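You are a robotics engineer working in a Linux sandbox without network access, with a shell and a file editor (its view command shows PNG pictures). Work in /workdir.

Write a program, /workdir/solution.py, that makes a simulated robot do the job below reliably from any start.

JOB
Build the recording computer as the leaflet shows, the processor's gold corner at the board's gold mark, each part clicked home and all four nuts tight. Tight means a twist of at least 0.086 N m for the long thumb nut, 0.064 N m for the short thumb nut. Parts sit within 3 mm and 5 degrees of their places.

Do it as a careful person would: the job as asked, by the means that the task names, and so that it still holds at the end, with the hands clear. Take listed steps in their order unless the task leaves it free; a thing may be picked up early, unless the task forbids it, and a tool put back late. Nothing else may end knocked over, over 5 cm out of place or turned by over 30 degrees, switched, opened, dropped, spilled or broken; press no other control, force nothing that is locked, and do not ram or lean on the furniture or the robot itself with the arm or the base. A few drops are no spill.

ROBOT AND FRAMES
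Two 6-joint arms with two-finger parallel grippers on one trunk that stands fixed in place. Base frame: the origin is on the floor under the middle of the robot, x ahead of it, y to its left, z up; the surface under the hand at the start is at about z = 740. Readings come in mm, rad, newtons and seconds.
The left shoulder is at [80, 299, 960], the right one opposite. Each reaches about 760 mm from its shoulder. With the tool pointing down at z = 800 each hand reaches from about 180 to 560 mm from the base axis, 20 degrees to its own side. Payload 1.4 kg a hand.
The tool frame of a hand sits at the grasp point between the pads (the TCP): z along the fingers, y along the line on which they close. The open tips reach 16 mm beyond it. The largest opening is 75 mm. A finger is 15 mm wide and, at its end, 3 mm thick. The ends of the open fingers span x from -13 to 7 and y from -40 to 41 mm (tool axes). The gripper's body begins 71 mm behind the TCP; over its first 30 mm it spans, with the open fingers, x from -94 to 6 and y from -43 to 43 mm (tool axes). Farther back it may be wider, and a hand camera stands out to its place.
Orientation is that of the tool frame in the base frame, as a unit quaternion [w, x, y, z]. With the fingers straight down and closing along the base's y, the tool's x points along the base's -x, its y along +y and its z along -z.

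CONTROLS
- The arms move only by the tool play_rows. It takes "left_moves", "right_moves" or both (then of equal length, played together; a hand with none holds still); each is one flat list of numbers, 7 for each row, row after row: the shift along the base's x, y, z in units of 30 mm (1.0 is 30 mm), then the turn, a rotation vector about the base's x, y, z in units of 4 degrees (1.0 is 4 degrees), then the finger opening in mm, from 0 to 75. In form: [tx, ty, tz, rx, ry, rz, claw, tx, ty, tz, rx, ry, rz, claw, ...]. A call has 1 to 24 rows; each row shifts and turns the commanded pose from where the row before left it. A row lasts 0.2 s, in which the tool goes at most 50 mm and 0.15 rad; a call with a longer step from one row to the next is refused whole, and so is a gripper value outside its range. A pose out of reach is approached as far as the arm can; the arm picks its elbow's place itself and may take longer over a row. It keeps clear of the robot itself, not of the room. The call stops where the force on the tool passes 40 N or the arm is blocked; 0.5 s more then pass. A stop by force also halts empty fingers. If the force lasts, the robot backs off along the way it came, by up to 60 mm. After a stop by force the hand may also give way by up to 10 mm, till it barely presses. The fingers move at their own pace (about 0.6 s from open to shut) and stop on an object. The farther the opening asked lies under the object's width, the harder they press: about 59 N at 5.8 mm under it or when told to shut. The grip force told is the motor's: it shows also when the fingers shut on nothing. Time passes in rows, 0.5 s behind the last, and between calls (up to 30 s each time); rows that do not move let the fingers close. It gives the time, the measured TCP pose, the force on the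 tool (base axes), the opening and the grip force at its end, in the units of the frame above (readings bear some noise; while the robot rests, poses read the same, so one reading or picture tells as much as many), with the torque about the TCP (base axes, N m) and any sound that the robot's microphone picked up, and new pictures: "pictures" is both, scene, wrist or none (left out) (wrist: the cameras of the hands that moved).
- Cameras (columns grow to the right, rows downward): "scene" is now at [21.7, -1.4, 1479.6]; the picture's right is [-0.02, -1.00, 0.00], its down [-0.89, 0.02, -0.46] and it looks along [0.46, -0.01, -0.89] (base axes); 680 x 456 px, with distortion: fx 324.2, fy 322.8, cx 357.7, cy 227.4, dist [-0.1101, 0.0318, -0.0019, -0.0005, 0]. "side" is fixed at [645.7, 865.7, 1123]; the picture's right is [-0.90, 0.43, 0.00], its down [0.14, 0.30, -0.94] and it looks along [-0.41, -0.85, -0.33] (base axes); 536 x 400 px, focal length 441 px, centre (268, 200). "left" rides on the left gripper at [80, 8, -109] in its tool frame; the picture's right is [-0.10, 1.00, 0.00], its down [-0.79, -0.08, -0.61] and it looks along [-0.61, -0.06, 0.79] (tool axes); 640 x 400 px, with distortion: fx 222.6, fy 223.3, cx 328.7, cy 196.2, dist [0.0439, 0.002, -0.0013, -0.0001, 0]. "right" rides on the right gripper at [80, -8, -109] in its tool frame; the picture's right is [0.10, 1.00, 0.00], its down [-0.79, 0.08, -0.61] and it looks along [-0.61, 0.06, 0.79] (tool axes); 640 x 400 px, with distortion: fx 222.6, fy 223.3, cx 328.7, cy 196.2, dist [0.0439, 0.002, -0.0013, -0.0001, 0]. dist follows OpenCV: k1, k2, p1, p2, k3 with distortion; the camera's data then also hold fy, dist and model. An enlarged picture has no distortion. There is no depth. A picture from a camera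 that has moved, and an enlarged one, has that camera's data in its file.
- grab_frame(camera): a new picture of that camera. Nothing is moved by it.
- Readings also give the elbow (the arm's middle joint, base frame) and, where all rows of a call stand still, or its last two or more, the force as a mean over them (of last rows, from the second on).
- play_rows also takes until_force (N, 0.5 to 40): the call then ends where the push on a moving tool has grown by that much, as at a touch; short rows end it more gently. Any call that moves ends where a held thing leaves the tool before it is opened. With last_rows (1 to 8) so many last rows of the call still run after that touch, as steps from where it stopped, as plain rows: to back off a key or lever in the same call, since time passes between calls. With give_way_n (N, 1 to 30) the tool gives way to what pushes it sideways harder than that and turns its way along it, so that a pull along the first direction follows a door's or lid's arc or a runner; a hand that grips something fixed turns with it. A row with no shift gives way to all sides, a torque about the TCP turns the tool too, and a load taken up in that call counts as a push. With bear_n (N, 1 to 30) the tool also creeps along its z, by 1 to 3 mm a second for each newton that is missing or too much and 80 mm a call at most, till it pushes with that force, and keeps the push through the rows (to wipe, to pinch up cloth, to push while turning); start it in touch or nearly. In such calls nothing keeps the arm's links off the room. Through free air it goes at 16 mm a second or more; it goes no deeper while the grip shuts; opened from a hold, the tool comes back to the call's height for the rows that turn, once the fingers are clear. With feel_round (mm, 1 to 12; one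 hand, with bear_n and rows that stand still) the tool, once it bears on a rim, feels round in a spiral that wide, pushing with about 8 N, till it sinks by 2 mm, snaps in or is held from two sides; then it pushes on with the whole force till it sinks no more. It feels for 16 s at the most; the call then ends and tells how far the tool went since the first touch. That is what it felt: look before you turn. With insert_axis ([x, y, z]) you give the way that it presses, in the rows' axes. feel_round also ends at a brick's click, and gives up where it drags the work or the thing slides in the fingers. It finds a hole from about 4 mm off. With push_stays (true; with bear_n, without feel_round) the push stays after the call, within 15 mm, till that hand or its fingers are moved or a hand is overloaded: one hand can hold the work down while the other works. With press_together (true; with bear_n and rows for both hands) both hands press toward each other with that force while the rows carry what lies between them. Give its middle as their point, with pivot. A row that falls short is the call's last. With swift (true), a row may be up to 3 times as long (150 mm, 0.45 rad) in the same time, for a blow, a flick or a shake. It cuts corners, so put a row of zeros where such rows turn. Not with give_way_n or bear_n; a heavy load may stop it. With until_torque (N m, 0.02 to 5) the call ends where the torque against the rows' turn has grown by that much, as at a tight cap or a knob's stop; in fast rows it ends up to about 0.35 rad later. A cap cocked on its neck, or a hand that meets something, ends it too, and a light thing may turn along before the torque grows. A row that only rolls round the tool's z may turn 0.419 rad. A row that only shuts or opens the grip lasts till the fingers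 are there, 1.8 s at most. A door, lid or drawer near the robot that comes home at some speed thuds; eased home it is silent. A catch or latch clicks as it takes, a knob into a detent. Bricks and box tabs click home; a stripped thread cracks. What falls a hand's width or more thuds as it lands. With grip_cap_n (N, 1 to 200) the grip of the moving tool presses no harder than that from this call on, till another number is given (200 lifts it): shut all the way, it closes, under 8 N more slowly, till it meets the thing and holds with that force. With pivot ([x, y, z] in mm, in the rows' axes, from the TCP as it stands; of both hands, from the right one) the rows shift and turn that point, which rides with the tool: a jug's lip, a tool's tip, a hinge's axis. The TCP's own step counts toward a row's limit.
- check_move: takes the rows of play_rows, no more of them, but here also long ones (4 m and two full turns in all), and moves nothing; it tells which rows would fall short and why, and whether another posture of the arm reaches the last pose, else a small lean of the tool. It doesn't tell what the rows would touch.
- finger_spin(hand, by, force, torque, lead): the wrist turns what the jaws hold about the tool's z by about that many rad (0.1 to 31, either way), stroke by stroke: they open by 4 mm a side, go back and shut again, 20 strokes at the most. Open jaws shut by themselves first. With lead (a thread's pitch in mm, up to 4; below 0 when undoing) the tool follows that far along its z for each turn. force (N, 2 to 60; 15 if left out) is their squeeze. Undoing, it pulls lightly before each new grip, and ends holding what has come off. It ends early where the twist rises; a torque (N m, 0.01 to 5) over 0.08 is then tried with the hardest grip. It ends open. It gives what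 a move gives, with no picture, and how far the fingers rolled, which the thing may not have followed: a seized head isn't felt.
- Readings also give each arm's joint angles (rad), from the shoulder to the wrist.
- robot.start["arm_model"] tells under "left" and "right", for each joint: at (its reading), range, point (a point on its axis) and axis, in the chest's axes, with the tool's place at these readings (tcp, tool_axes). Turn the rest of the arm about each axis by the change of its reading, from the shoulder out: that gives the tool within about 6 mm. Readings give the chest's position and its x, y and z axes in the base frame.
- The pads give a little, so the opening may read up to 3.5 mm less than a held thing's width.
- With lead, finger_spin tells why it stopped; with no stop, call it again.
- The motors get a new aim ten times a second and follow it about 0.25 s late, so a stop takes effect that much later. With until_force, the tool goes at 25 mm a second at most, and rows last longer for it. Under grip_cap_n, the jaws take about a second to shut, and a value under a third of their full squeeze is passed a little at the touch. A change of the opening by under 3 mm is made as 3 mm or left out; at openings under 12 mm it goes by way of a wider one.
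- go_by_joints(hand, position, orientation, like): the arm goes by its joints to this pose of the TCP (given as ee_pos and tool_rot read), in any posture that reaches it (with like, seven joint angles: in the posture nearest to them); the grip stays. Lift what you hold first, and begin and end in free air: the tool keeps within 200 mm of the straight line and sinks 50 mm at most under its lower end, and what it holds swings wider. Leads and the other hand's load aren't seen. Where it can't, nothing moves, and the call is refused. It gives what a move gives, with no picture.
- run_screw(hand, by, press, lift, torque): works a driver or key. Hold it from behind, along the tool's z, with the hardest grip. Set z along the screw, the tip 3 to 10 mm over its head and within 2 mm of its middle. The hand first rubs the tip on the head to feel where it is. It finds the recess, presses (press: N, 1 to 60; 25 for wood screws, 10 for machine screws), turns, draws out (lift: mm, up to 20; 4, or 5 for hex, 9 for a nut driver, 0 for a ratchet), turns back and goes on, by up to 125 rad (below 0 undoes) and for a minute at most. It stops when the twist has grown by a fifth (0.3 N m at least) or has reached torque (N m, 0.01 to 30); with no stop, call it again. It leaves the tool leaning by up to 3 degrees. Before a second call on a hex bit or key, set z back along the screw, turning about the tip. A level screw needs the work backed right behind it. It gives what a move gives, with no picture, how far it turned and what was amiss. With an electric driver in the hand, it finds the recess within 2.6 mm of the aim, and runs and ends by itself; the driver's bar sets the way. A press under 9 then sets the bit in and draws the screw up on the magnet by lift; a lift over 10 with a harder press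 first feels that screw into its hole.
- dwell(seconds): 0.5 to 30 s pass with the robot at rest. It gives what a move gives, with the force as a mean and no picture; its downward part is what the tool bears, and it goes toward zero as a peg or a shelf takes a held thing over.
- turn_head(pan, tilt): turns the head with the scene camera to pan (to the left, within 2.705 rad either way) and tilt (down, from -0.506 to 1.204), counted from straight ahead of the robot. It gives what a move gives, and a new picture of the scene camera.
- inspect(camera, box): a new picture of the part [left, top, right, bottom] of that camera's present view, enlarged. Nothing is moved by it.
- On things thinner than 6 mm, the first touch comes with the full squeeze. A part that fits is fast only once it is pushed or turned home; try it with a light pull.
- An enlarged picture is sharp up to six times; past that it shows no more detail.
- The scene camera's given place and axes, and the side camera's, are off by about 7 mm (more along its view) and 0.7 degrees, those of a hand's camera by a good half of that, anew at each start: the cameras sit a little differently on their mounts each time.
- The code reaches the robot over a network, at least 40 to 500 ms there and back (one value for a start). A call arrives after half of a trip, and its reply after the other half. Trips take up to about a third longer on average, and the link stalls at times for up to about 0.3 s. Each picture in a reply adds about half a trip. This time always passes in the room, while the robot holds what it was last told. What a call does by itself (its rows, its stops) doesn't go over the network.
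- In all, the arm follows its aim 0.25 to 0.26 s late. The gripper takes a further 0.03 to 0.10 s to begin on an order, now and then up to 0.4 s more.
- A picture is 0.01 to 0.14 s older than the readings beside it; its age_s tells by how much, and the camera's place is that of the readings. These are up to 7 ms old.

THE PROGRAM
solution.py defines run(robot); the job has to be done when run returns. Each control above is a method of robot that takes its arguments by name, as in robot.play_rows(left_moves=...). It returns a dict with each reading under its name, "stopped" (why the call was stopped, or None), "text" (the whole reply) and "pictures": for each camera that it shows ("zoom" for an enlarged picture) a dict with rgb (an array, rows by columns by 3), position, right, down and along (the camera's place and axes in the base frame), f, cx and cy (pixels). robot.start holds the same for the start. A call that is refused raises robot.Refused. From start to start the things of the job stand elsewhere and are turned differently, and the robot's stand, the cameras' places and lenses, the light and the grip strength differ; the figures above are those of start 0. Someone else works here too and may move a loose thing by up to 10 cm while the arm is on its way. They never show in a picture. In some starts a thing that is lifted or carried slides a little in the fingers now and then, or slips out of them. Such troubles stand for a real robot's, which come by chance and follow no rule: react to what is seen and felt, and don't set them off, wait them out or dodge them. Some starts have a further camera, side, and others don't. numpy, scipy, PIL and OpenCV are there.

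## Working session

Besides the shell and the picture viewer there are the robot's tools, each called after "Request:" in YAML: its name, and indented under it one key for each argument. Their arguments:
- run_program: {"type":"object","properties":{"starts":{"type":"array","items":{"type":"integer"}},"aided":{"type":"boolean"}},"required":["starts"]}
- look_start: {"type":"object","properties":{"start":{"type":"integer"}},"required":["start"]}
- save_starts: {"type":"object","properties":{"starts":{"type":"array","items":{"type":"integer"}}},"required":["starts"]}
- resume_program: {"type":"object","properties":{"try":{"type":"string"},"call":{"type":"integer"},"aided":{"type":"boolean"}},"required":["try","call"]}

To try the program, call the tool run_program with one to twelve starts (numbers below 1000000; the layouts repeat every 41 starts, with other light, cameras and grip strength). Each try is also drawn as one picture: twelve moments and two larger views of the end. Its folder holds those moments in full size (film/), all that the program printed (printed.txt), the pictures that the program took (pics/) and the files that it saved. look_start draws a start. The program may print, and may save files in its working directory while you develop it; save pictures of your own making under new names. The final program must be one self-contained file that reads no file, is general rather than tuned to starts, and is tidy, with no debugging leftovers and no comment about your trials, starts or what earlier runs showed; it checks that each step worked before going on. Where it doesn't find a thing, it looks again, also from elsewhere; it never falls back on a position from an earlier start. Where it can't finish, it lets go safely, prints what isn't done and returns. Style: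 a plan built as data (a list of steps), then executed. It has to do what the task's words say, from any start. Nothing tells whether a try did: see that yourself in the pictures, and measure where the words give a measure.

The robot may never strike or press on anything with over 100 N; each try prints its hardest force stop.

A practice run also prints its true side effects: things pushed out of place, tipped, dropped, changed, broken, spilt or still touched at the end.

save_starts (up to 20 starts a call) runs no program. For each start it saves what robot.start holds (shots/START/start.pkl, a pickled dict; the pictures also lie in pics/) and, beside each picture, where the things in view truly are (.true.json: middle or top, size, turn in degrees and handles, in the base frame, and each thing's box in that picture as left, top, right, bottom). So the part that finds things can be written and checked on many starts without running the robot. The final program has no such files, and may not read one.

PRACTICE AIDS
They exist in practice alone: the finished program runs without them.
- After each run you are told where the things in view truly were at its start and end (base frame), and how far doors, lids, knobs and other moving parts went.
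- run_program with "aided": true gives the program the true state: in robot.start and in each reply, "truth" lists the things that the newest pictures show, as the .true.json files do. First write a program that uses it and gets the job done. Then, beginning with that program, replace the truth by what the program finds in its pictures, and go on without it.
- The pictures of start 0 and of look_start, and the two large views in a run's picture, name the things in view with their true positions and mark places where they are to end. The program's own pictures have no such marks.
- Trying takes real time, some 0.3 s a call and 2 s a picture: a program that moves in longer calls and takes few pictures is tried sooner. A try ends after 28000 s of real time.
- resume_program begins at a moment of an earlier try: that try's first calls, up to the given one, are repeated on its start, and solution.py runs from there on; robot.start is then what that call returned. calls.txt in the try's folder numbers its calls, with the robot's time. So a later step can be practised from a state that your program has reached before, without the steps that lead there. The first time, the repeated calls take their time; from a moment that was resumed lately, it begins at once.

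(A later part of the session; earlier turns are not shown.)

```bash
cd /workdir; cat src/a_geometry.py src/b_models.py
```

```text
import itertools
from dataclasses import dataclass

import cv2
import numpy as np
from scipy.spatial import ConvexHull
from scipy.spatial.transform import Rotation

TABLE = 740.0
HANDS = {"left": -1, "right": 1}
X, Y, Z = np.eye(3)
PI = np.pi
rad = np.radians
norm = np.linalg.norm


class Trouble(Exception):
    """A move or a step did not work as planned."""


# ---------------------------------------------------------------- poses (4 x 4, mm)

def shift(x=0.0, y=0.0, z=0.0):
    T = np.eye(4)
    T[:3, 3] = x, y, z
    return T


def turn(vector):
    T = np.eye(4)
    T[:3, :3] = cv2.Rodrigues(np.array(vector, float))[0]
    return T


def turn_of(T):
    return Rotation.from_matrix(T[:3, :3]).as_rotvec()


def at(T, point):
    """The pose T, moved to a point."""
    T = T.copy()
    T[:3, 3] = point
    return T


def axes(x, y, z, point=(0, 0, 0)):
    T = shift(*point)
    T[:3, :3] = np.array([x, y, z], float).T
    return T


def inv(T):
    return axes(*T[:3, :3], -T[:3, 3] @ T[:3, :3])


def apply(T, points):
    return np.asarray(points, float) @ T[:3, :3].T + T[:3, 3]


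def nudged(T, step):
    """T turned about its own origin by step[:3] and shifted by step[3:], in the outer axes."""
    return at(turn(step[:3]) @ T, T[:3, 3] + step[3:])


def step_to(A, B):
    return np.r_[turn_of(B @ inv(A)), B[:3, 3] - A[:3, 3]]


def apart(A, B):
    """Distance in mm and angle in degrees between two poses."""
    step = step_to(A, B)
    return norm(step[3:]), np.degrees(norm(step[:3]))


def unit(v):
    return v / np.maximum(norm(v, axis=-1, keepdims=True), 1e-9)


def yaw_of(T):
    return np.arctan2(T[1, 0], T[0, 0])


def flat(x, y, yaw, z=TABLE):
    return shift(x, y, z) @ turn(Z * yaw)


def swing(a, b):
    """The least turn that takes direction a to direction b."""
    return turn(unit(np.cross(a, b)) * np.arccos(np.clip(unit(a) @ unit(b), -1, 1)))


# ---------------------------------------------------------------- shapes

class Shape:
    """Convex solids for sight and clearance, edges for fitting, and coloured spots for telling things apart."""

    def __init__(self, spacing=2.5):
        self.spacing = spacing
        self.solids = []
        self.corners = []
        self.rollers = []
        self.wire = np.zeros((0, 3))
        self.edges = np.zeros((0, 7))
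        self.spots = {}

    def _along(self, a, b):
        count = max(1, int(round(norm(b - a) / self.spacing)))
        return a + np.outer((np.arange(count) + 0.5) / count, b - a)

    def line(self, a, b, weight=1.0):
        a, b = np.array(a, float), np.array(b, float)
        if weight:
            rows = [np.r_[p, unit(b - a), weight] for p in self._along(a, b)]
            self.edges = np.vstack([self.edges, rows])
        return self

    def loop(self, corners, weight=1.0):
        for a, b in zip(corners, np.roll(corners, 1, axis=0)):
            self.line(a, b, weight)
        return self

    def rect(self, xs, ys, z, weight=1.0):
        return self.loop([(xs[i], ys[j], z) for i, j in ((0, 0), (1, 0), (1, 1), (0, 1))], weight)

    def ring(self, x, y, z, radius, weight=1.0, frame=np.eye(4)):
        count = max(12, int(2 * PI * radius / self.spacing))
        a = np.arange(count) * 2 * PI / count
        points = np.c_[x + radius * np.cos(a), y + radius * np.sin(a), np.full(count, z)]
        tangents = np.c_[-np.sin(a), np.cos(a), 0 * a] @ frame[:3, :3].T
        if weight:
            self.edges = np.vstack([self.edges, np.c_[apply(frame, points), tangents, np.full(count, weight)]])
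        return self

    def solid(self, corners):
        corners = np.array(corners, float)
        hull = ConvexHull(corners)
        middle = corners.mean(0)
        self.solids.append((np.unique(hull.equations.round(5), axis=0), middle, norm(corners - middle, axis=1).max()))
        self.corners.append(corners)
        wire = [corners[hull.vertices]]
        for face, others, plane in zip(hull.simplices, hull.neighbors, hull.equations):
            for k, other in enumerate(others):
                a, b = np.delete(face, k)
                if tuple(plane) < tuple(hull.equations[other]) and plane[:3] @ hull.equations[other][:3] < 0.99:
                    wire.append(self._along(corners[a], corners[b]))
        self.wire = np.vstack([self.wire] + wire)
        return self

    def box(self, xs, ys, zs, top=1.0, sides=1.0, foot=1.0):
        """A box; top, sides and foot weigh its edges in a fit."""
        self.solid(list(itertools.product(xs, ys, zs)))
        self.rect(xs, ys, zs[1], top).rect(xs, ys, zs[0], foot)
        for x, y in itertools.product(xs, ys):
            self.line((x, y, zs[0]), (x, y, zs[1]), sides)
        return self

    def rod(self, x, y, radius, zs, top=1.0, sides=1.0, foot=1.0):
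        a = np.arange(8) * PI / 4
        self.solid([(x + radius * np.cos(t), y + radius * np.sin(t), z) for t in a for z in zs])
        self.ring(x, y, zs[1], radius, top).ring(x, y, zs[0], radius, foot)
        if sides:
            self.rollers.append((self._along(np.array([x, y, zs[0]]), np.array([x, y, zs[1]])), radius, sides))
        return self

    def paint(self, colour, xs, ys, zs, count=5):
        grid = [np.linspace(*span, count) if np.ndim(span) else [span] for span in (xs, ys, zs)]
        return self.dots(colour, list(itertools.product(*grid)))

    def dots(self, colour, points):
        self.spots[colour] = np.vstack([self.spots.get(colour, np.zeros((0, 3))), points])
        return self

    def outline(self, eye):
        """Edge points, their directions and weights as seen from an eye, with the flanks of rods."""
        rows = [self.edges]
        for axis, radius, weight in self.rollers:
            aside = unit(np.cross(Z, eye - axis[0])) * radius
            rows += [np.c_[axis + s * aside, np.tile(np.r_[Z, weight], (len(axis), 1))] for s in (1, -1)]
        return np.vstack(rows)

    def hides(self, eye, points, margin=-0.1):
        """Which points lie behind or in the shape, grown by a margin, as seen from an eye."""
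        hidden = np.zeros(len(points), bool)
        length = norm(points - eye, axis=1)
        ways = (points - eye) / np.maximum(length, 1e-6)[:, None]
        for planes, middle, size in self.solids:
            depth = np.clip(ways @ (middle - eye), 0, length)
            near = np.flatnonzero(~hidden & (norm(eye + ways * depth[:, None] - middle, axis=1) < size + 2 * abs(margin)))
            if len(near):
                rate = ways[near] @ planes[:, :3].T
                rate[abs(rate) < 1e-9] = 1e-9
                meet = (margin - planes[:, :3] @ eye - planes[:, 3]) / rate
                enter = np.where(rate < 0, meet, 0).max(1)
                leave = np.where(rate > 0, meet, np.inf).min(1)
                hidden[near] = (enter < leave) & (enter < length[near] - 0.2)
        return hidden

    def distance(self, points, enough):
        """The least distance from points to the shape, exact only below `enough`."""
        least = enough
        for planes, middle, size in self.solids:
            near = points[((points - middle) ** 2).sum(1) < (size + max(least, 0)) ** 2]
            if len(near):
                least = min(least, (near @ planes[:, :3].T + planes[:, 3]).max(1).min())
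        return least

    def ball(self):
        if not hasattr(self, "_ball"):
            middle = (self.wire.max(0) + self.wire.min(0)) / 2
            self._ball = middle, norm(self.wire - middle, axis=1).max()
        return self._ball


def hidden(bodies, eye, points, margin=-0.1):
    """Which points are hidden by any of the bodies, given as (shape, pose)."""
    result = np.zeros(len(points), bool)
    for shape, T in bodies:
        back = inv(T)
        result |= shape.hides(apply(back, eye), apply(back, points), margin)
    return result


def clearance(movers, bodies, enough=12.0):
    """The least gap between two lists of bodies, exact only below `enough`."""
    least = enough
    for (a, A), (b, B) in itertools.product(movers, bodies):
        (middle_a, size_a), (middle_b, size_b) = a.ball(), b.ball()
        if norm(apply(A, middle_a) - apply(B, middle_b)) < size_a + size_b + least:
            T = inv(B) @ A
            least = b.distance(apply(T, a.wire), least)
            least = a.distance(apply(inv(T), b.wire), least)
    return least
from a_geometry import *


# ---------------------------------------------------------------- the robot's own shapes

def pm(half, middle=0.0):
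    return middle - half, middle + half


def finger_shape(side):
    """One finger, its inner face at y = 0."""
    shape = Shape(3.0)
    levels = ((16, -5, 3), (3, -17, 5.1), (-11, -33, 7.6), (-35, -72, 17), (-60, -100, 22))
    for pair in zip(levels, levels[1:]):
        shape.solid([(x, y, z) for z, back, thick in pair
                     for x, y in ((6.3, 0), (back, 0), (6.3, side * thick), (back, side * 0.6 * thick))])
    return shape


def finger_outline(opening):
    """The edges of both fingers that the hand's camera sees."""
    shape = Shape(1.0)
    outer = ((3.06, 14.4), (4.93, 3.9), (6.5, -5.1), (7.6, -11.1), (10.06, -17.1), (13.4, -25.1))
    inner = ((6.3, 16), (-4.6, 16), (-7.7, 12.9), (-16.7, 2.9), (-23, -7.1))
    for side in (1, -1):
        y = side * opening / 2
        for chain in ([(6.3, y + side * t, z) for t, z in outer], [(x, y, z) for x, z in inner]):
            for a, b in zip(chain, chain[1:]):
                shape.line(a, b)
        shape.line((6.3, y + side * 0.4, 16), (6.3, y + side * 2.4, 16), 4)
    return shape


FINGERS = {side: finger_shape(side) for side in (1, -1)}
PALM = (Shape(8.0).box((-96, 8), pm(44), (-87, -58)).rod(-44, 0, 34, (-200, -85)).box((-85, 5), pm(40), (-280, -195))
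        .box((-20, 70), pm(14), (-135, -115)).box((62, 100), pm(26), (-140, -104)))
TRUNK = Shape(15.0).box((-100, 165), pm(432), (798, 866)).box((-100, 115), pm(250), (600, 800))
TABLE_TOP = Shape(400.0).box((0, 1200), pm(1000), (TABLE - 200, TABLE))


def finger_bodies(tool, opening):
    return [(shape, tool @ shift(y=side * opening / 2)) for side, shape in FINGERS.items()]


def hand_bodies(tool, opening):
    return finger_bodies(tool, opening) + [(PALM, tool)]


# ---------------------------------------------------------------- the frame with its board; z = 0 is the table

BOARD_TOP = 26.4
MEMORY_SLOTS = [(x, 41.8) for x in (-82, 82, -104, 104)]
STUDS = [(x, 50) for x in (-52, 52)]
POSTS = [(-141, -58.2), (-141, -103.1)]
BAYS = [(145, 30), (173, 30)]


def frame_shape():
    shape = Shape(4.0).box((-156, 192), pm(130), (8.6, 12.6), foot=0.3).box(pm(122), pm(122), (24.8, BOARD_TOP), foot=0.3)

    def socket(xs, ys, top):
        shape.box(xs, ys, (BOARD_TOP, top), foot=0.5)

    for x, y in MEMORY_SLOTS:
        socket(pm(3.47, x), pm(71, y), 32.4)
    socket((-110.5, -19.5), pm(4.04, -58), 37.4)
    socket((-110.5, -83), pm(4.04, -103), 37.4)
    socket(pm(14, 82), pm(14, -82), 31.4)
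    socket(pm(23.5), pm(23.5, 50), 31.4)
    for x, y in STUDS:
        shape.rod(x, y, 3.6, (BOARD_TOP, 40), 0.3, 0.3, 0).rod(x, y, 2, (40, 57), 0.3, 0.3, 0)
    for x, y in POSTS:
        shape.rod(x, y, 4.6, (12.6, 91.3), 0.5, 0.3, 0).rod(x, y, 2, (91.3, 102), 0.5, 0.3, 0)
    for x, y in BAYS:
        shape.box(pm(8.1, x), pm(39.8, y), (12.6, 32.6))
    shape.box(pm(42), (84, 106), (BOARD_TOP, 37), 0, 0, 0)
    shape.paint("green", (-60, 60), (-115, -15), BOARD_TOP).paint("green", (-68, -30), (20, 80), BOARD_TOP, 3)
    return shape.paint("grey", (128, 186), (-124, -50), 12.6).paint("grey", (-152, -130), (-30, 124), 12.6)


# ---------------------------------------------------------------- the parts; z = 0 is a part's lowest point

def processor_shape():
    shape = Shape(1.5).box(pm(20), pm(20), (0, 2), sides=0, foot=0.5).box(pm(19.1), pm(19.1), (2, 6.2), foot=0.3)
    shape.line((-5.1, -19.1, 6.2), (-19.1, -5.1, 6.2), 3)
    shape.dots("gold", [(x - 17, y - 17, 6.2) for x in (0, 2, 4, 6) for y in (0, 2, 4, 6) if x + y < 8])
    return shape.paint("grey", (-5, 16), (-5, 16), 6.2)


def heat_sink_shape():
    shape = Shape().box(pm(60), pm(9), (4, 7), sides=0, foot=0.3).box(pm(28), pm(28), (7, 36.1), top=0.3)
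    shape.box(pm(28), pm(28), (36.1, 41.1), foot=0).rect(pm(25.3), pm(25.3), 41.1).box(pm(18), pm(18), (0, 4), 0, 0, 0)
    for x in (-52, 52):
        shape.ring(x, 0, 7, 2.7).paint("grey", pm(4, 0.8 * x), pm(6), 7, 3)
    return shape.paint("grey", pm(23), pm(23), 41.1)


def fan_shape():
    shape = Shape().box(pm(25), pm(25), (0, 20)).ring(0, 0, 20, 23.4, 0.5)
    shape.dots("blue", [(r * np.cos(a), r * np.sin(a), 20) for r in (12, 16, 19) for a in np.arange(16) * PI / 8])
    return shape.dots("grey", [(x, y, 20) for x in (-22, 22) for y in (-22, 22)] + [(0, 0, 20)])


def chip_cooler_shape():
    shape = Shape(2.0).box(pm(18), pm(18), (5.4, 21)).box(pm(10), pm(10), (0, 5.4), 0, 0, 0)
    return shape.paint("purple", pm(16), pm(16), 21, 7)


def nut_shape(height, colour):
    shape = Shape(1.5).rod(0, 0, 10, (height - 12, height), 1, 0.5, 0.4).rod(0, 0, 5.5, (0, height - 12), 0, 0.4, 0.5)
    shape.ring(0, 0, height, 2.25, 1.5).ring(0, 0, 0, 2.25, 1.5)
    around = [(np.cos(a), np.sin(a)) for a in np.arange(12) * PI / 6]
    rings = ((7, height), (4.5, height), (4, 0), (10, height - 6), (5.5, 0.5 * (height - 12)), (8, height - 12))
    return shape.dots(colour, [(r * c, r * s, z) for r, z in rings for c, s in around])


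def memory_shape():
    shape = Shape(3.0).box(pm(3.3), pm(65.2), (6.8, 38.8)).box(pm(0.8), pm(66.7), (0, 6.8), 0, 0.3, 0.3)
    shape.rect(pm(2.4), pm(60), 39).paint("grey", 0, pm(56), 39, 12)
    for x, ys in itertools.product((-3.3, 3.3), ((-61, -25), (25, 61))):
        shape.paint("red", x, ys, (16, 35), 4)
    return shape


def card_shape(length, tongue):
    """A card; x = 0 at the hole in its tab, y = 0 in its board."""
    shape = Shape(3.0).box((-7.8, 14.5), pm(8), (62.2, 63), 2, 0, 0).ring(0, 0, 63, 3).box((14.1, 15), (-14, 6.2), (9, 63))
    return shape.box((15, length), pm(0.8), (8.5, 61), foot=0.7).box((32.7, tongue), pm(0.8), (0, 8.5), 0, 1, 1)


def graphics_shape():
    shape = card_shape(165, 119.3).box((43, 157), (-15.8, -0.8), (11, 58.5), 0.7, 0.7, 0.7)
    shape.paint("grey", (25, 158), 0.8, (15, 55), 7).paint("grey", (48, 152), -15.8, (15, 55), 7)
    return shape.paint("grey", (48, 152), (-12, -4), 58.5)


def sound_shape():
    shape = card_shape(127, 55.8).box((54, 118), (-11, -0.8), (15, 54), 0.6, 0.6, 0.6)
    shape.box((15, 29), (-11, -0.8), (14, 54), 0.4, 0.4, 0.4)
    shape.paint("blue", (25, 122), 0.8, (15, 55), 7).paint("blue", (58, 114), -11, (18, 51), 6)
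    return shape.paint("blue", (58, 114), (-9, -3), 54)


def drive_shape():
    shape = Shape(3.0).box(pm(3.5), pm(35), (0, 100), foot=0.5)
    shape.loop([(-3.55, y, z) for y, z in ((-27.6, 39.5), (27.6, 39.5), (27.6, 88.5), (-27.6, 88.5))])
    for y in (-1, 1):
        shape.paint("orange", -3.5, pm(1.5, 24.5 * y), (43, 85), 4).paint("grey", -3.5, 31.5 * y, (30, 95))
    return shape.paint("orange", -3.5, pm(22), (42, 45), 4).paint("grey", 0, pm(30), 100, 8)


# ---------------------------------------------------------------- what else stands on the table

def pin_board_shape():
    shape = Shape(4.0).box(pm(100), pm(22), (0, 10), foot=0.5)
    for x in (-75, -25, 25, 75):
        shape.rod(x, 0, 2, (10, 20), 0.2, 0, 0)
    return shape


def leaflet_shape(height):
    """The leaflet on its stand, up to a height."""
    lean = 0.27 * height
    shape = Shape(5.0).solid([(x, y, z) for y in pm(210) for x, z in ((0, 0), (lean, height), (2.2 * lean, 0))])
    shape.line((-0.2, -210, 1), (-0.2, 210, 1))
    for y in pm(210):
        shape.line((-0.2, y, 1), (lean - 0.2, y, height), 3)
    return shape.paint("grey", 1.2, pm(204), 5, 40)


# ---------------------------------------------------------------- kinds of things

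@dataclass(eq=False)
class Rest:
    """A way to lie: the side that points down, the height of what bears it, and how far it may stray from both."""
    down: np.ndarray
    height: float = 0.0
    degrees: float = 0.5
    mm: float = 1.0
    rare: bool = False


@dataclass(eq=False)
class Kind:
    name: str
    shape: Shape
    colour: str                 # what gives it away in a picture
    folds: int                  # how many turns about its z leave it the same; 0 if it is round
    rests: list
    pinches: list = ()          # where the pads may take it: closing axis, width, points between the pads

    def resting(self, rest, yaw):
        """Its pose in that rest, with its middle over the origin."""
        T = turn(Z * yaw) @ (turn(Y * PI) if rest.down[2] > 0.99 else swing(rest.down, -Z))
        x, y, _ = apply(T, self.shape.ball()[0])
        return shift(-x, -y, TABLE + rest.height - apply(T, self.shape.wire)[:, 2].min()) @ T


def block(name, length, width, height):
    return Kind(name, Shape(4.0).box(pm(length / 2), pm(width / 2), (0, height), foot=0.5), "", 2, [Rest(-Z)])


def tumbled(*downs):
    return [Rest(down, 0, 3, 3, True) for down in downs]


def nut_rests(side):
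    return [Rest(down, height, degrees, 1) for down, degrees in ((-Z, 0.5), (Z, 0.5), (side, 3)) for height in (0, 10)]


CARD_RESTS = [Rest(-Z, 8, 2)] + [Rest(side * Y, 0, 6, 6) for side in (1, -1)] + [
    Rest(unit(side * Y + lean * Z), 3, 8, 6, True) for side in (1, -1) for lean in (0.3, -0.3)]

FRAME = Kind("frame", frame_shape(), "green", 1, [Rest(-Z, 8.6 + dz, 0.3, 15) for dz in (0, -14, 14)])
LEAFLET_FOOT = Kind("leaflet", leaflet_shape(60), "", 1, [Rest(-Z)])
LEAFLET = Kind("leaflet", leaflet_shape(320), "", 1, [Rest(-Z)])
PIN_BOARD = Kind("pin board", pin_board_shape(), "", 2, [Rest(-Z)])
MEMORY_RACK = block("memory rack", 132, 151, 14)
CARD_RACK = block("card rack", 180, 122, 16)
STAND = block("stand", 140, 90, 18)
PROCESSOR = Kind("processor", processor_shape(), "gold", 1, [Rest(-Z, 26)] + tumbled(-Z, Z))
HEAT_SINK = Kind("heat sink", heat_sink_shape(), "grey", 2, [Rest(-Z)] + tumbled(Z, Y))
LONG_NUT = Kind("long nut", nut_shape(46, "grey"), "", 0, nut_rests(unit(X - 0.132 * Z)))
FAN = Kind("fan", fan_shape(), "blue", 4, [Rest(-Z)] + tumbled(X))
MEMORY = Kind("memory stick", memory_shape(), "red", 2, [Rest(-Z, 6.5, 3)] + tumbled(X))
CHIP_COOLER = Kind("chip cooler", chip_cooler_shape(), "purple", 4, [Rest(-Z)] + tumbled(X))
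GRAPHICS = Kind("graphics card", graphics_shape(), "grey", 1, CARD_RESTS)
SOUND = Kind("sound card", sound_shape(), "blue", 1, CARD_RESTS)
SHORT_NUT = Kind("short nut", nut_shape(17, "gold"), "gold", 0, nut_rests(X))
DRIVE = Kind("drive", drive_shape(), "orange", 1, [Rest(-Z, 5, 2)] + tumbled(X, -X))
```

```bash
cd /workdir; cat src/c_vision.py
```

```text
from b_models import *


# ---------------------------------------------------------------- pictures

def camera_pose(shot):
    told = axes(*unit(np.array([shot["right"], shot["down"], shot["along"]], float)))
    return at(turn(turn_of(told)), shot["position"])


class Picture:
    """An undistorted picture, the pose of the camera that took it, and the bodies that stood in its way."""

    def __init__(self, rgb, f, centre, pose, screens=()):
        self.rgb = rgb
        self.f = f
        self.centre = np.array(centre, float)
        self.pose = pose
        self.screens = list(screens)
        self.size = np.array(rgb.shape[1::-1])
        self.cache = {}

    def cut(self, points, grain=0.0):
        """The part that shows these points, made no finer than a grain in mm; None if they are out of sight."""
        if apply(inv(self.pose), points)[:, 2].min() < 10:
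            return self
        pixels = self.project(points)
        low, high = (np.clip(p, 0, self.size).astype(int) for p in (pixels.min(0), pixels.max(0)))
        if (high - low).min() < 12:
            return None
        rgb = self.rgb[low[1]:high[1], low[0]:high[0]]
        scale = min(1.0, self.grain(points).mean() / max(grain, 1e-6))
        if scale < 1:
            rgb = cv2.resize(rgb, None, fx=scale, fy=scale, interpolation=cv2.INTER_AREA)
        return Picture(rgb, self.f * scale, (self.centre - low + 0.5) * scale - 0.5, self.pose, self.screens)

    def from_above(self, xs, ys, z, cell):
        """The picture as it would be with the camera turned straight down, showing a rectangle at height z."""
        size = int((xs[1] - xs[0]) / cell), int((ys[1] - ys[0]) / cell)
        part = self.cut(np.array(list(itertools.product(xs, ys, [z]))), 0.7 * cell)
        if part is None:
            return None
        laid, valid = part.plan_view(shift(xs[0], ys[1], z) @ np.diag([cell, -cell, 1, 1]), size)
        centre = (self.eye[0] - xs[0]) / cell, (ys[1] - self.eye[1]) / cell
        view = Picture(laid, (self.eye[2] - z) / cell, centre, axes(X, -Y, -Z, self.eye), self.screens)
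        view.valid = cv2.erode(valid, np.ones((5, 5)))
        return view

    def free_of(self, bodies, margin=0):
        """A mask of the pixels where none of the bodies shows."""
        mask = np.zeros(self.size[::-1], np.uint8)
        for shape, T in bodies:
            for corners in shape.corners:
                points = apply(T, corners)
                if apply(inv(self.pose), points)[:, 2].min() > 5:
                    cv2.fillConvexPoly(mask, cv2.convexHull(self.project(points).astype(np.int32)), 1)
        return 1 - cv2.dilate(mask, np.ones((2 * margin + 1,) * 2))

    @property
    def eye(self):
        return self.pose[:3, 3]

    def project(self, points):
        p = apply(inv(self.pose), points)
        return self.f * p[..., :2] / np.maximum(p[..., 2:], 1.0) + self.centre

    def rays(self, pixels):
        p = (np.asarray(pixels, float) - self.centre) / self.f
        return np.concatenate([p, np.ones_like(p[..., :1])], -1) @ self.pose[:3, :3].T

    def on_level(self, pixels, z):
        way = self.rays(pixels)
        return self.eye + way * (z - self.eye[2]) / way[..., 2:]

    def inside(self, pixels, border=3):
        return ((pixels > border) & (pixels < self.size - 1 - border)).all(-1)

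    def grain(self, points):
        """Millimetres per pixel at these points."""
        return np.maximum(apply(inv(self.pose), points)[..., 2], 1.0) / self.f

    def slopes(self, points):
        """How the pixels of points move as the points move: n x 2 x 3."""
        p = apply(inv(self.pose), points)
        R = self.pose[:3, :3].T
        return (R[None, :2] - (p[:, :2] / p[:, 2:])[:, :, None] * R[None, 2:]) * (self.f / p[:, 2])[:, None, None]

    def smooth(self, sigma=0.7):
        if sigma not in self.cache:
            self.cache[sigma] = cv2.GaussianBlur(self.rgb.astype(np.float32), (0, 0), sigma)
        return self.cache[sigma]

    def plan_view(self, grid, size, image=None):
        """The picture laid on a plane; grid takes (column, row, 0) to the world. Also gives where it is valid."""
        K = np.array([[self.f, 0, self.centre[0]], [0, self.f, self.centre[1]], [0, 0, 1]])
        H = K @ (inv(self.pose) @ grid)[:3, [0, 1, 3]]
        laid = cv2.warpPerspective(self.rgb if image is None else image, H, size, borderMode=cv2.BORDER_REPLICATE,
                                   flags=cv2.INTER_LINEAR | cv2.WARP_INVERSE_MAP)
        full = np.pad(np.ones(self.size[::-1] - 4, np.uint8), 2)
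        valid = cv2.warpPerspective(full, H, size, flags=cv2.INTER_NEAREST | cv2.WARP_INVERSE_MAP)
        ahead = H[2, 0] * np.arange(size[0]) + H[2, 1] * np.arange(size[1])[:, None] + H[2, 2] > 1
        return laid, valid & ahead


def mosaic(tiles):
    """One picture from overlapping enlargements by the same camera."""
    f = np.median([tile.f for tile in tiles])
    spans = np.array([(np.array([[0, 0], tile.size]) - tile.centre) * f / tile.f for tile in tiles])
    low = spans.min((0, 1))
    whole = np.zeros(tuple((spans.max((0, 1)) - low)[::-1].astype(int) + 2) + (3,), np.uint8)
    filled = np.zeros(whole.shape[:2], np.uint8)
    for tile, span in zip(tiles, spans):
        (left, top), (right, bottom) = (span - low).astype(int) + [[2], [-2]]
        scale = f / tile.f
        A = np.c_[scale * np.eye(2), -scale * tile.centre - low - (left, top)]
        laid = cv2.warpAffine(tile.rgb, A, (right - left, bottom - top), flags=cv2.INTER_CUBIC)
        depth = cv2.distanceTransform(np.pad(np.ones(laid.shape[:2], np.uint8), 1), cv2.DIST_L1, 3)[1:-1, 1:-1]
        area = slice(top, bottom), slice(left, right)
        whole[area] = cv2.blendLinear(laid, whole[area], depth, filled[area].astype(np.float32))
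        filled[area] = np.maximum(filled[area], np.minimum(depth, 255))
    return Picture(whole, f, -low, tiles[0].pose)


def sample(image, pixels):
    shape = pixels.shape[:-1]
    pixels = pixels.reshape(-1, 2).astype(np.float32)
    count = len(pixels)
    pixels = np.pad(pixels, ((0, 256 - count % 256), (0, 0))).reshape(-1, 256, 2)
    values = cv2.remap(image, pixels, None, cv2.INTER_LINEAR, borderMode=cv2.BORDER_REPLICATE)
    return values.reshape((-1,) + image.shape[2:])[:count].reshape(shape + image.shape[2:])


def rigid_slopes(points, pivot):
    """How points move with a small turn about a pivot and a small shift: n x 3 x 6."""
    arms = points - pivot
    return np.concatenate([np.stack([np.cross(a, arms) for a in (X, Y, Z)], -1),
                           np.broadcast_to(np.eye(3), (len(points), 3, 3))], -1)


def spread(degrees, mm):
    """Information matrix of a pose that is known this well in each axis."""
    return np.diag(np.r_[rad(np.ones(3) * degrees), np.ones(3) * mm] ** -2.0)


# ---------------------------------------------------------------- texture charts, by which a camera finds its pose

def texture(rgb, sigma):
    grey = np.log(rgb.astype(np.float32).mean(2) + 12)
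    fine = cv2.GaussianBlur(grey, (0, 0), sigma) - cv2.GaussianBlur(grey, (0, 0), 3.5 * sigma)
    return fine / np.sqrt(cv2.GaussianBlur(fine * fine, (0, 0), 6 * sigma) + 1e-5)


class Chart:
    """The texture of a flat surface, laid out from pictures of known pose."""

    def __init__(self, pictures, frame, xs, ys, z, cell, patch):
        self.frame = frame
        self.cell = cell
        self.half = int(patch / cell / 2)
        self.grid = shift(xs[0], ys[0], z) @ np.diag([cell, cell, 1, 1])
        self.size = int((xs[1] - xs[0]) / cell), int((ys[1] - ys[0]) / cell)
        total = np.zeros(self.size[::-1] + (4,), np.float32)
        for picture in pictures:
            laid, valid = picture.plan_view(frame @ self.grid, self.size)
            weight = cv2.distanceTransform(np.pad(valid, 1), cv2.DIST_L2, 3)[1:-1, 1:-1, None] ** 2
            total += np.dstack([laid, valid]) * weight
        self.rgb = total[..., :3] / (total[..., 3:] + 1e-6)
        self.valid = (total[..., 3] > 0).astype(np.uint8)
        self.texture = texture(self.rgb, 1.2)

    def points(self, cells):
        cells = np.asarray(cells, float)
        return apply(self.frame @ self.grid, np.concatenate([cells, 0 * cells[..., :1]], -1))

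    def cells(self, points):
        return apply(np.linalg.inv(self.frame @ self.grid), points)[..., :2]

    def patches(self, picture, bodies, most):
        """Middles of patches of the chart that the picture should show freely and sharply."""
        h = self.half
        cells = np.mgrid[h:self.size[0] - h:h, h:self.size[1] - h:h].reshape(2, -1).T
        cells = cells[cv2.blur(self.valid.astype(np.float32), (2 * h + 1, 2 * h + 1))[cells[:, 1], cells[:, 0]] > 0.9]
        middles = self.points(cells)
        sight = middles - picture.eye
        coarse = picture.grain(middles) * norm(sight, axis=1) / np.maximum(-sight[:, 2], 1)
        cells = cells[picture.inside(picture.project(middles)) & (coarse < 4.0 * self.cell)]
        probes = self.points(cells[:, None] + 0.8 * h * np.array(list(itertools.product((-1, 0, 1), repeat=2))))
        free = picture.inside(picture.project(probes), 0).all(1)
        cells, probes = cells[free], probes[free]
        covered = hidden(bodies + picture.screens, picture.eye, probes.reshape(-1, 3) + 0.3 * Z).reshape(-1, 9)
        cells = cells[covered.sum(1) <= 1]
        return cells[np.random.default_rng(0).permutation(len(cells))[:most]]

    def matches(self, picture, cells, reach):
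        """For each patch that is found: its point, its pixel and the weights of its two directions."""
        h, r = self.half, int(reach / self.cell) + 2
        if not len(cells):
            return []
        low = cells.min(0) - h - r - 8
        size = tuple(int(v) for v in cells.max(0) + h + r + 9 - low)
        finest = np.percentile(picture.grain(self.points(cells)), 30)
        source = picture.smooth(round(max(0.3, 0.4 * self.cell / finest), 1))
        seen = texture(picture.plan_view(self.frame @ self.grid @ shift(*low), size, source)[0], 1.2)
        found = []
        for cell in cells:
            (x, y), (u, v) = cell, cell - low
            score = cv2.matchTemplate(seen[v - h - r:v + h + r + 1, u - h - r:u + h + r + 1],
                                      self.texture[y - h:y + h + 1, x - h:x + h + 1], cv2.TM_CCOEFF_NORMED)
            _, best, _, (i, j) = cv2.minMaxLoc(score)
            if best < 0.5 or min(i, j) == 0 or max(i, j) == 2 * r:
                continue
            s = score[j - 1:j + 2, i - 1:i + 2]
            twist = (s[0, 2] + s[2, 0] - s[0, 0] - s[2, 2]) / 4
            bend = np.array([[2 * best - s[1, 0] - s[1, 2], twist], [twist, 2 * best - s[0, 1] - s[2, 1]]])
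            firm, ways = np.linalg.eigh(bend)
            firm = np.maximum(firm, 1e-3)
            offset = ways @ (ways.T @ [s[1, 2] - s[1, 0], s[2, 1] - s[0, 1]] / 2 / firm)
            place = self.points(cell + [i - r, j - r] + np.clip(offset, -1, 1))
            weights = (ways * np.sqrt(firm / (1.05 - best))).T @ self.frame[:2, :2].T / self.cell
            found.append((self.points(cell), picture.project(place), 3.0 * weights))
        return found


def locate(picture, charts, bodies, reach, degrees, mm):
    """Corrects the picture's pose by the charts. Gives the number of agreeing patches and the pose's covariance."""
    guess, prior = picture.pose, spread(degrees, mm)
    agreeing, information = 0, prior
    while True:
        found = [m for chart in charts for m in chart.matches(picture, chart.patches(picture, bodies, 160), reach)]
        if len(found) < 6:
            picture.pose = guess
            return 0, np.linalg.inv(prior)
        points, pixels, weights = (np.array(column) for column in zip(*found))

        def misfit():
            seen = picture.on_level(pixels, points[:, 2:])
            way = (seen - picture.eye) / (seen - picture.eye)[:, 2:]
            J = rigid_slopes(seen, picture.eye)
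            return np.einsum("nij,nj->ni", weights, (points - seen)[:, :2]), weights @ (J - way[:, :, None] * J[:, 2:])[:, :2]

        if reach > 4:
            miss, J = misfit()
            picks = np.random.default_rng(0).integers(len(points), size=(400, 4))
            A, b = J[picks].reshape(-1, 8, 6), miss[picks].reshape(-1, 8, 1)
            steps = np.linalg.solve(A.transpose(0, 2, 1) @ A + prior, A.transpose(0, 2, 1) @ b)[..., 0]
            votes = np.exp(-((miss - np.einsum("nij,kj->kni", J, steps)) ** 2).sum(2) / 30).sum(1)
            picture.pose = nudged(picture.pose, steps[votes.argmax()])
        for scale in (5, 3, 2, 1.5, 1.5, 1.5):
            miss, J = misfit()
            trust = 1 / (1 + (miss ** 2).sum(1) / scale ** 2) ** 2
            information = np.einsum("n,nij,nik->jk", trust, J, J) + prior
            pull = np.einsum("n,nij,ni->j", trust, J, miss) + prior @ step_to(picture.pose, guess)
            picture.pose = nudged(picture.pose, np.linalg.solve(information, pull))
        agreeing = int((trust > 0.25).sum())
        if reach <= 3:
            return agreeing, np.linalg.inv(information)
        reach = 3 if reach <= 12 else 8


# ---------------------------------------------------------------- fitting shapes to the edges in pictures

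def contrast(change, level):
    """Strength of a change of colour; a change of hue counts more than one of light."""
    change = change / (level + 20)
    light = change.mean(-1, keepdims=True)
    return np.sqrt(light[..., 0] ** 2 + 4 * ((change - light) ** 2).sum(-1))


def visible_edges(picture, shape, pose, bodies):
    """Indices into the shape's outline, points, directions and weights of the edges that the picture should show."""
    rows = shape.outline(apply(inv(pose), picture.eye))
    points, tangents = apply(pose, rows[:, :3]), rows[:, 3:6] @ pose[:3, :3].T
    keep = np.flatnonzero(picture.inside(picture.project(points))
                          & (abs((tangents * unit(points - picture.eye)).sum(1)) < 0.95))
    keep = keep[~hidden([(shape, pose)], picture.eye, points[keep])]
    keep = keep[~hidden(bodies, picture.eye, points[keep])]
    keep = keep[~hidden(picture.screens, picture.eye, points[keep], 0.5)]
    return keep, points[keep], tangents[keep], rows[keep, 6]


def edge_offsets(picture, points, tangents, reach):
    """For each edge point: the way across it, how far off (mm) the likeliest edge in the picture lies, how clear it is."""
    grain = picture.grain(points)
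    slopes = picture.slopes(points)
    along = unit(np.einsum("nij,nj->ni", slopes, tangents))
    across = along[:, ::-1] * [-1, 1]
    span = np.clip(reach / grain, 2.0, 40.0)
    steps = np.linspace(-1, 1, 25 if span.max() < 10 else 61)
    gap = (span * (steps[1] - steps[0]))[:, None]
    pixels = picture.project(points)[:, None] + across[:, None] * (span[:, None] * steps)[..., None]
    image = picture.smooth()
    before, after = (sum(sample(image, pixels + (0.7 * s * across + t * along)[:, None]) for t in (-2, 0, 2)) / 3
                     for s in (-1, 1))
    strength = contrast(after - before, (before + after).mean(1, keepdims=True) / 2)
    left, middle, right = strength[:, :-2], strength[:, 1:-1], strength[:, 2:]
    clear = middle ** 2 / (middle ** 2 + 0.07 ** 2) * ((middle >= left) & (middle >= right))
    best = (clear * middle ** 0.3 * np.exp(-1.2 * steps[1:-1] ** 2)).argmax(1)[:, None]
    left, middle, right, clear = (np.take_along_axis(a, best, 1) for a in (left, middle, right, clear))
    fine = np.clip((right - left) / (2 * np.maximum(2 * middle - left - right, 1e-6)), -1, 1)
    offsets = (span[:, None] * steps[best + 1] + fine * gap)[:, 0]
    return np.einsum("ni,nij->nj", across, slopes) * grain[:, None], offsets * grain, clear[:, 0]


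def fit(shape, pose, pictures, bodies, prior, reaches=(3, 1.5, 0.8), guess=None):
    """Moves a shape onto its edges. Gives the pose, the share of its edges that were found, and the information."""
    guess = pose if guess is None else guess
    share, information = 0.0, prior
    for reach in reaches:
        seen = [(p, *visible_edges(p, shape, pose, bodies)[1:]) for p in pictures]
        seen = [(p, apply(inv(pose), points), tangents, weights) for p, points, tangents, weights in seen if len(points) > 3]
        if not seen:
            return pose, 0.0, prior
        for _ in range(3):
            columns = []
            for picture, local, tangents, weights in seen:
                points = apply(pose, local)
                ways, offsets, clear = edge_offsets(picture, points, tangents, reach)
                J = np.einsum("ni,nij->nj", ways, rigid_slopes(points, pose[:3, 3]))
                columns.append((J, offsets, clear, weights, picture.grain(points) + 0.15))
            J, offsets, clear, weights, grain = (np.concatenate(c) for c in zip(*columns))
            step = np.zeros(6)
            for scale in (0.8, 0.5, 0.3, 0.3):
                scale = np.maximum(scale * reach, 0.7 * grain)
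                trust = weights * clear / (1 + ((offsets - J @ step) / scale) ** 2) ** 2 / (grain + 0.3 * scale) ** 2
                information = J.T @ (J * trust[:, None]) + prior
                step = np.linalg.solve(information, J.T @ (trust * offsets) + prior @ step_to(pose, guess))
            pose = nudged(pose, step)
            share = (weights * clear * np.exp(-((offsets - J @ step) / (1.3 * grain)) ** 2)).sum() / weights.sum()
    return pose, share, information


# ---------------------------------------------------------------- searching for shapes

HUES = {"red": (-8, 26, 0.35), "orange": (-53, 15, 0.5), "gold": (-82, 16, 0.5), "green": (186, 28, 0.17),
        "blue": (130, 26, 0.38), "purple": (67, 25, 0.35)}


def chroma(rgb):
    light = np.log(rgb.astype(np.float32) + 4)
    return light[..., ::2] - light[..., 1:2]


def likeness(rgb, wood, colour):
    """From 0 to 1: how much each pixel has a colour, given the chroma of the wood as this camera sees it."""
    a, b = np.moveaxis(chroma(rgb) - np.float32(wood), -1, 0)
    if colour == "grey":
        return np.clip((0.77 * b - 0.64 * a - 0.07) / 0.1, 0, 1) * np.clip((0.3 - np.hypot(a + 0.2, b - 0.25)) / 0.08, 0, 1)
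    hue, width, least = HUES[colour]
    off = abs((np.degrees(np.arctan2(b - 0.14, a + 0.12)) - hue + 180) % 360 - 180)
    return np.clip((width - off) / 5 + 0.5, 0, 1) * np.clip((np.hypot(a + 0.12, b - 0.14) - least) / 0.1, 0, 1)


def edge_field(picture, blur):
    """At each pixel, how clearly an edge runs nearby, as a vector at twice the edge's angle."""
    image = picture.smooth(0.8)
    level = image.mean(2, keepdims=True) + 20
    changes = [cv2.Sobel(image, -1, dx, 1 - dx) / level / 4 for dx in (1, 0)]
    gx, gy = (np.dstack([g.mean(2), 2 * (g - g.mean(2, keepdims=True))]) for g in changes)
    xx, yy, xy = (gx * gx).sum(2), (gy * gy).sum(2), (gx * gy).sum(2)
    field = np.dstack([yy - xx, -2 * xy]) / (xx + yy + 0.13 ** 2)[..., None]
    field = cv2.GaussianBlur(field, (0, 0), blur) * max(1.0, 1.1 * blur)
    return field / np.maximum(norm(field, axis=2, keepdims=True), 1)


def hunt(picture, wood, shape, poses, radius, cell, bodies):
    """Slides the shape, in each of the poses, over the table by up to a radius. Gives (score, pose), best first."""
    middle, size = shape.ball()
    x, y, z = apply(poses[0], middle)
    half = int(size * norm(picture.eye - (x, y, z)) / (picture.eye[2] - z) / cell) + 3
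    reach = (half + 0.5) * cell + radius
    view = picture.from_above(pm(reach, x), pm(reach, y), z, cell)
    if view is None:
        return []
    layers = np.dstack([edge_field(view, 1.0)] + [likeness(view.smooth(), wood, colour) for colour in shape.spots])
    layers = (layers * (view.valid * view.free_of(bodies + view.screens))[..., None]).astype(np.float32)
    corner = view.project([x, y, z]) - half
    found = []
    for pose in poses:
        stamp = np.zeros((2 * half + 1, 2 * half + 1, layers.shape[2]), np.float32)

        def mark(points, layer, values):
            u, v = np.clip(np.round(view.project(points) - corner), 0, 2 * half).astype(int).T
            np.add.at(stamp, (v, u, layer), values)

        eye = apply(inv(pose), view.eye)
        rows = shape.outline(eye)
        rows = rows[~shape.hides(eye, rows[:, :3])]
        points = apply(pose, rows[:, :3])
        along = unit(view.project(points + rows[:, 3:6] @ pose[:3, :3].T) - view.project(points))
        weights = rows[:, 6] / rows[:, 6].sum()
        mark(points, 0, weights * (along[:, 0] ** 2 - along[:, 1] ** 2))
        mark(points, 1, weights * 2 * along[:, 0] * along[:, 1])
        for layer, spots in enumerate(shape.spots.values(), 2):
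            spots = spots[~shape.hides(eye, spots)]
            mark(apply(pose, spots), layer, 0.5 / len(shape.spots) / max(len(spots), 1))
        _, score, _, place = cv2.minMaxLoc(cv2.matchTemplate(layers, stamp, cv2.TM_CCORR))
        found.append((score, shift(*(place - corner) * [cell, -cell]) @ pose))
    return sorted(found, key=lambda entry: -entry[0])


def colour_share(picture, wood, shape, pose, bodies):
    """How well the picture shows the shape's colours where they should be."""
    shares = []
    for colour, spots in shape.spots.items():
        points = apply(pose, spots)
        points = points[picture.inside(picture.project(points))]
        points = points[~hidden([(shape, pose)] + bodies + picture.screens, picture.eye, points)]
        if len(points) > 2:
            shares.append(likeness(sample(picture.smooth(), picture.project(points)), wood, colour).mean())
    return np.mean(shares) if shares else 0.5
```

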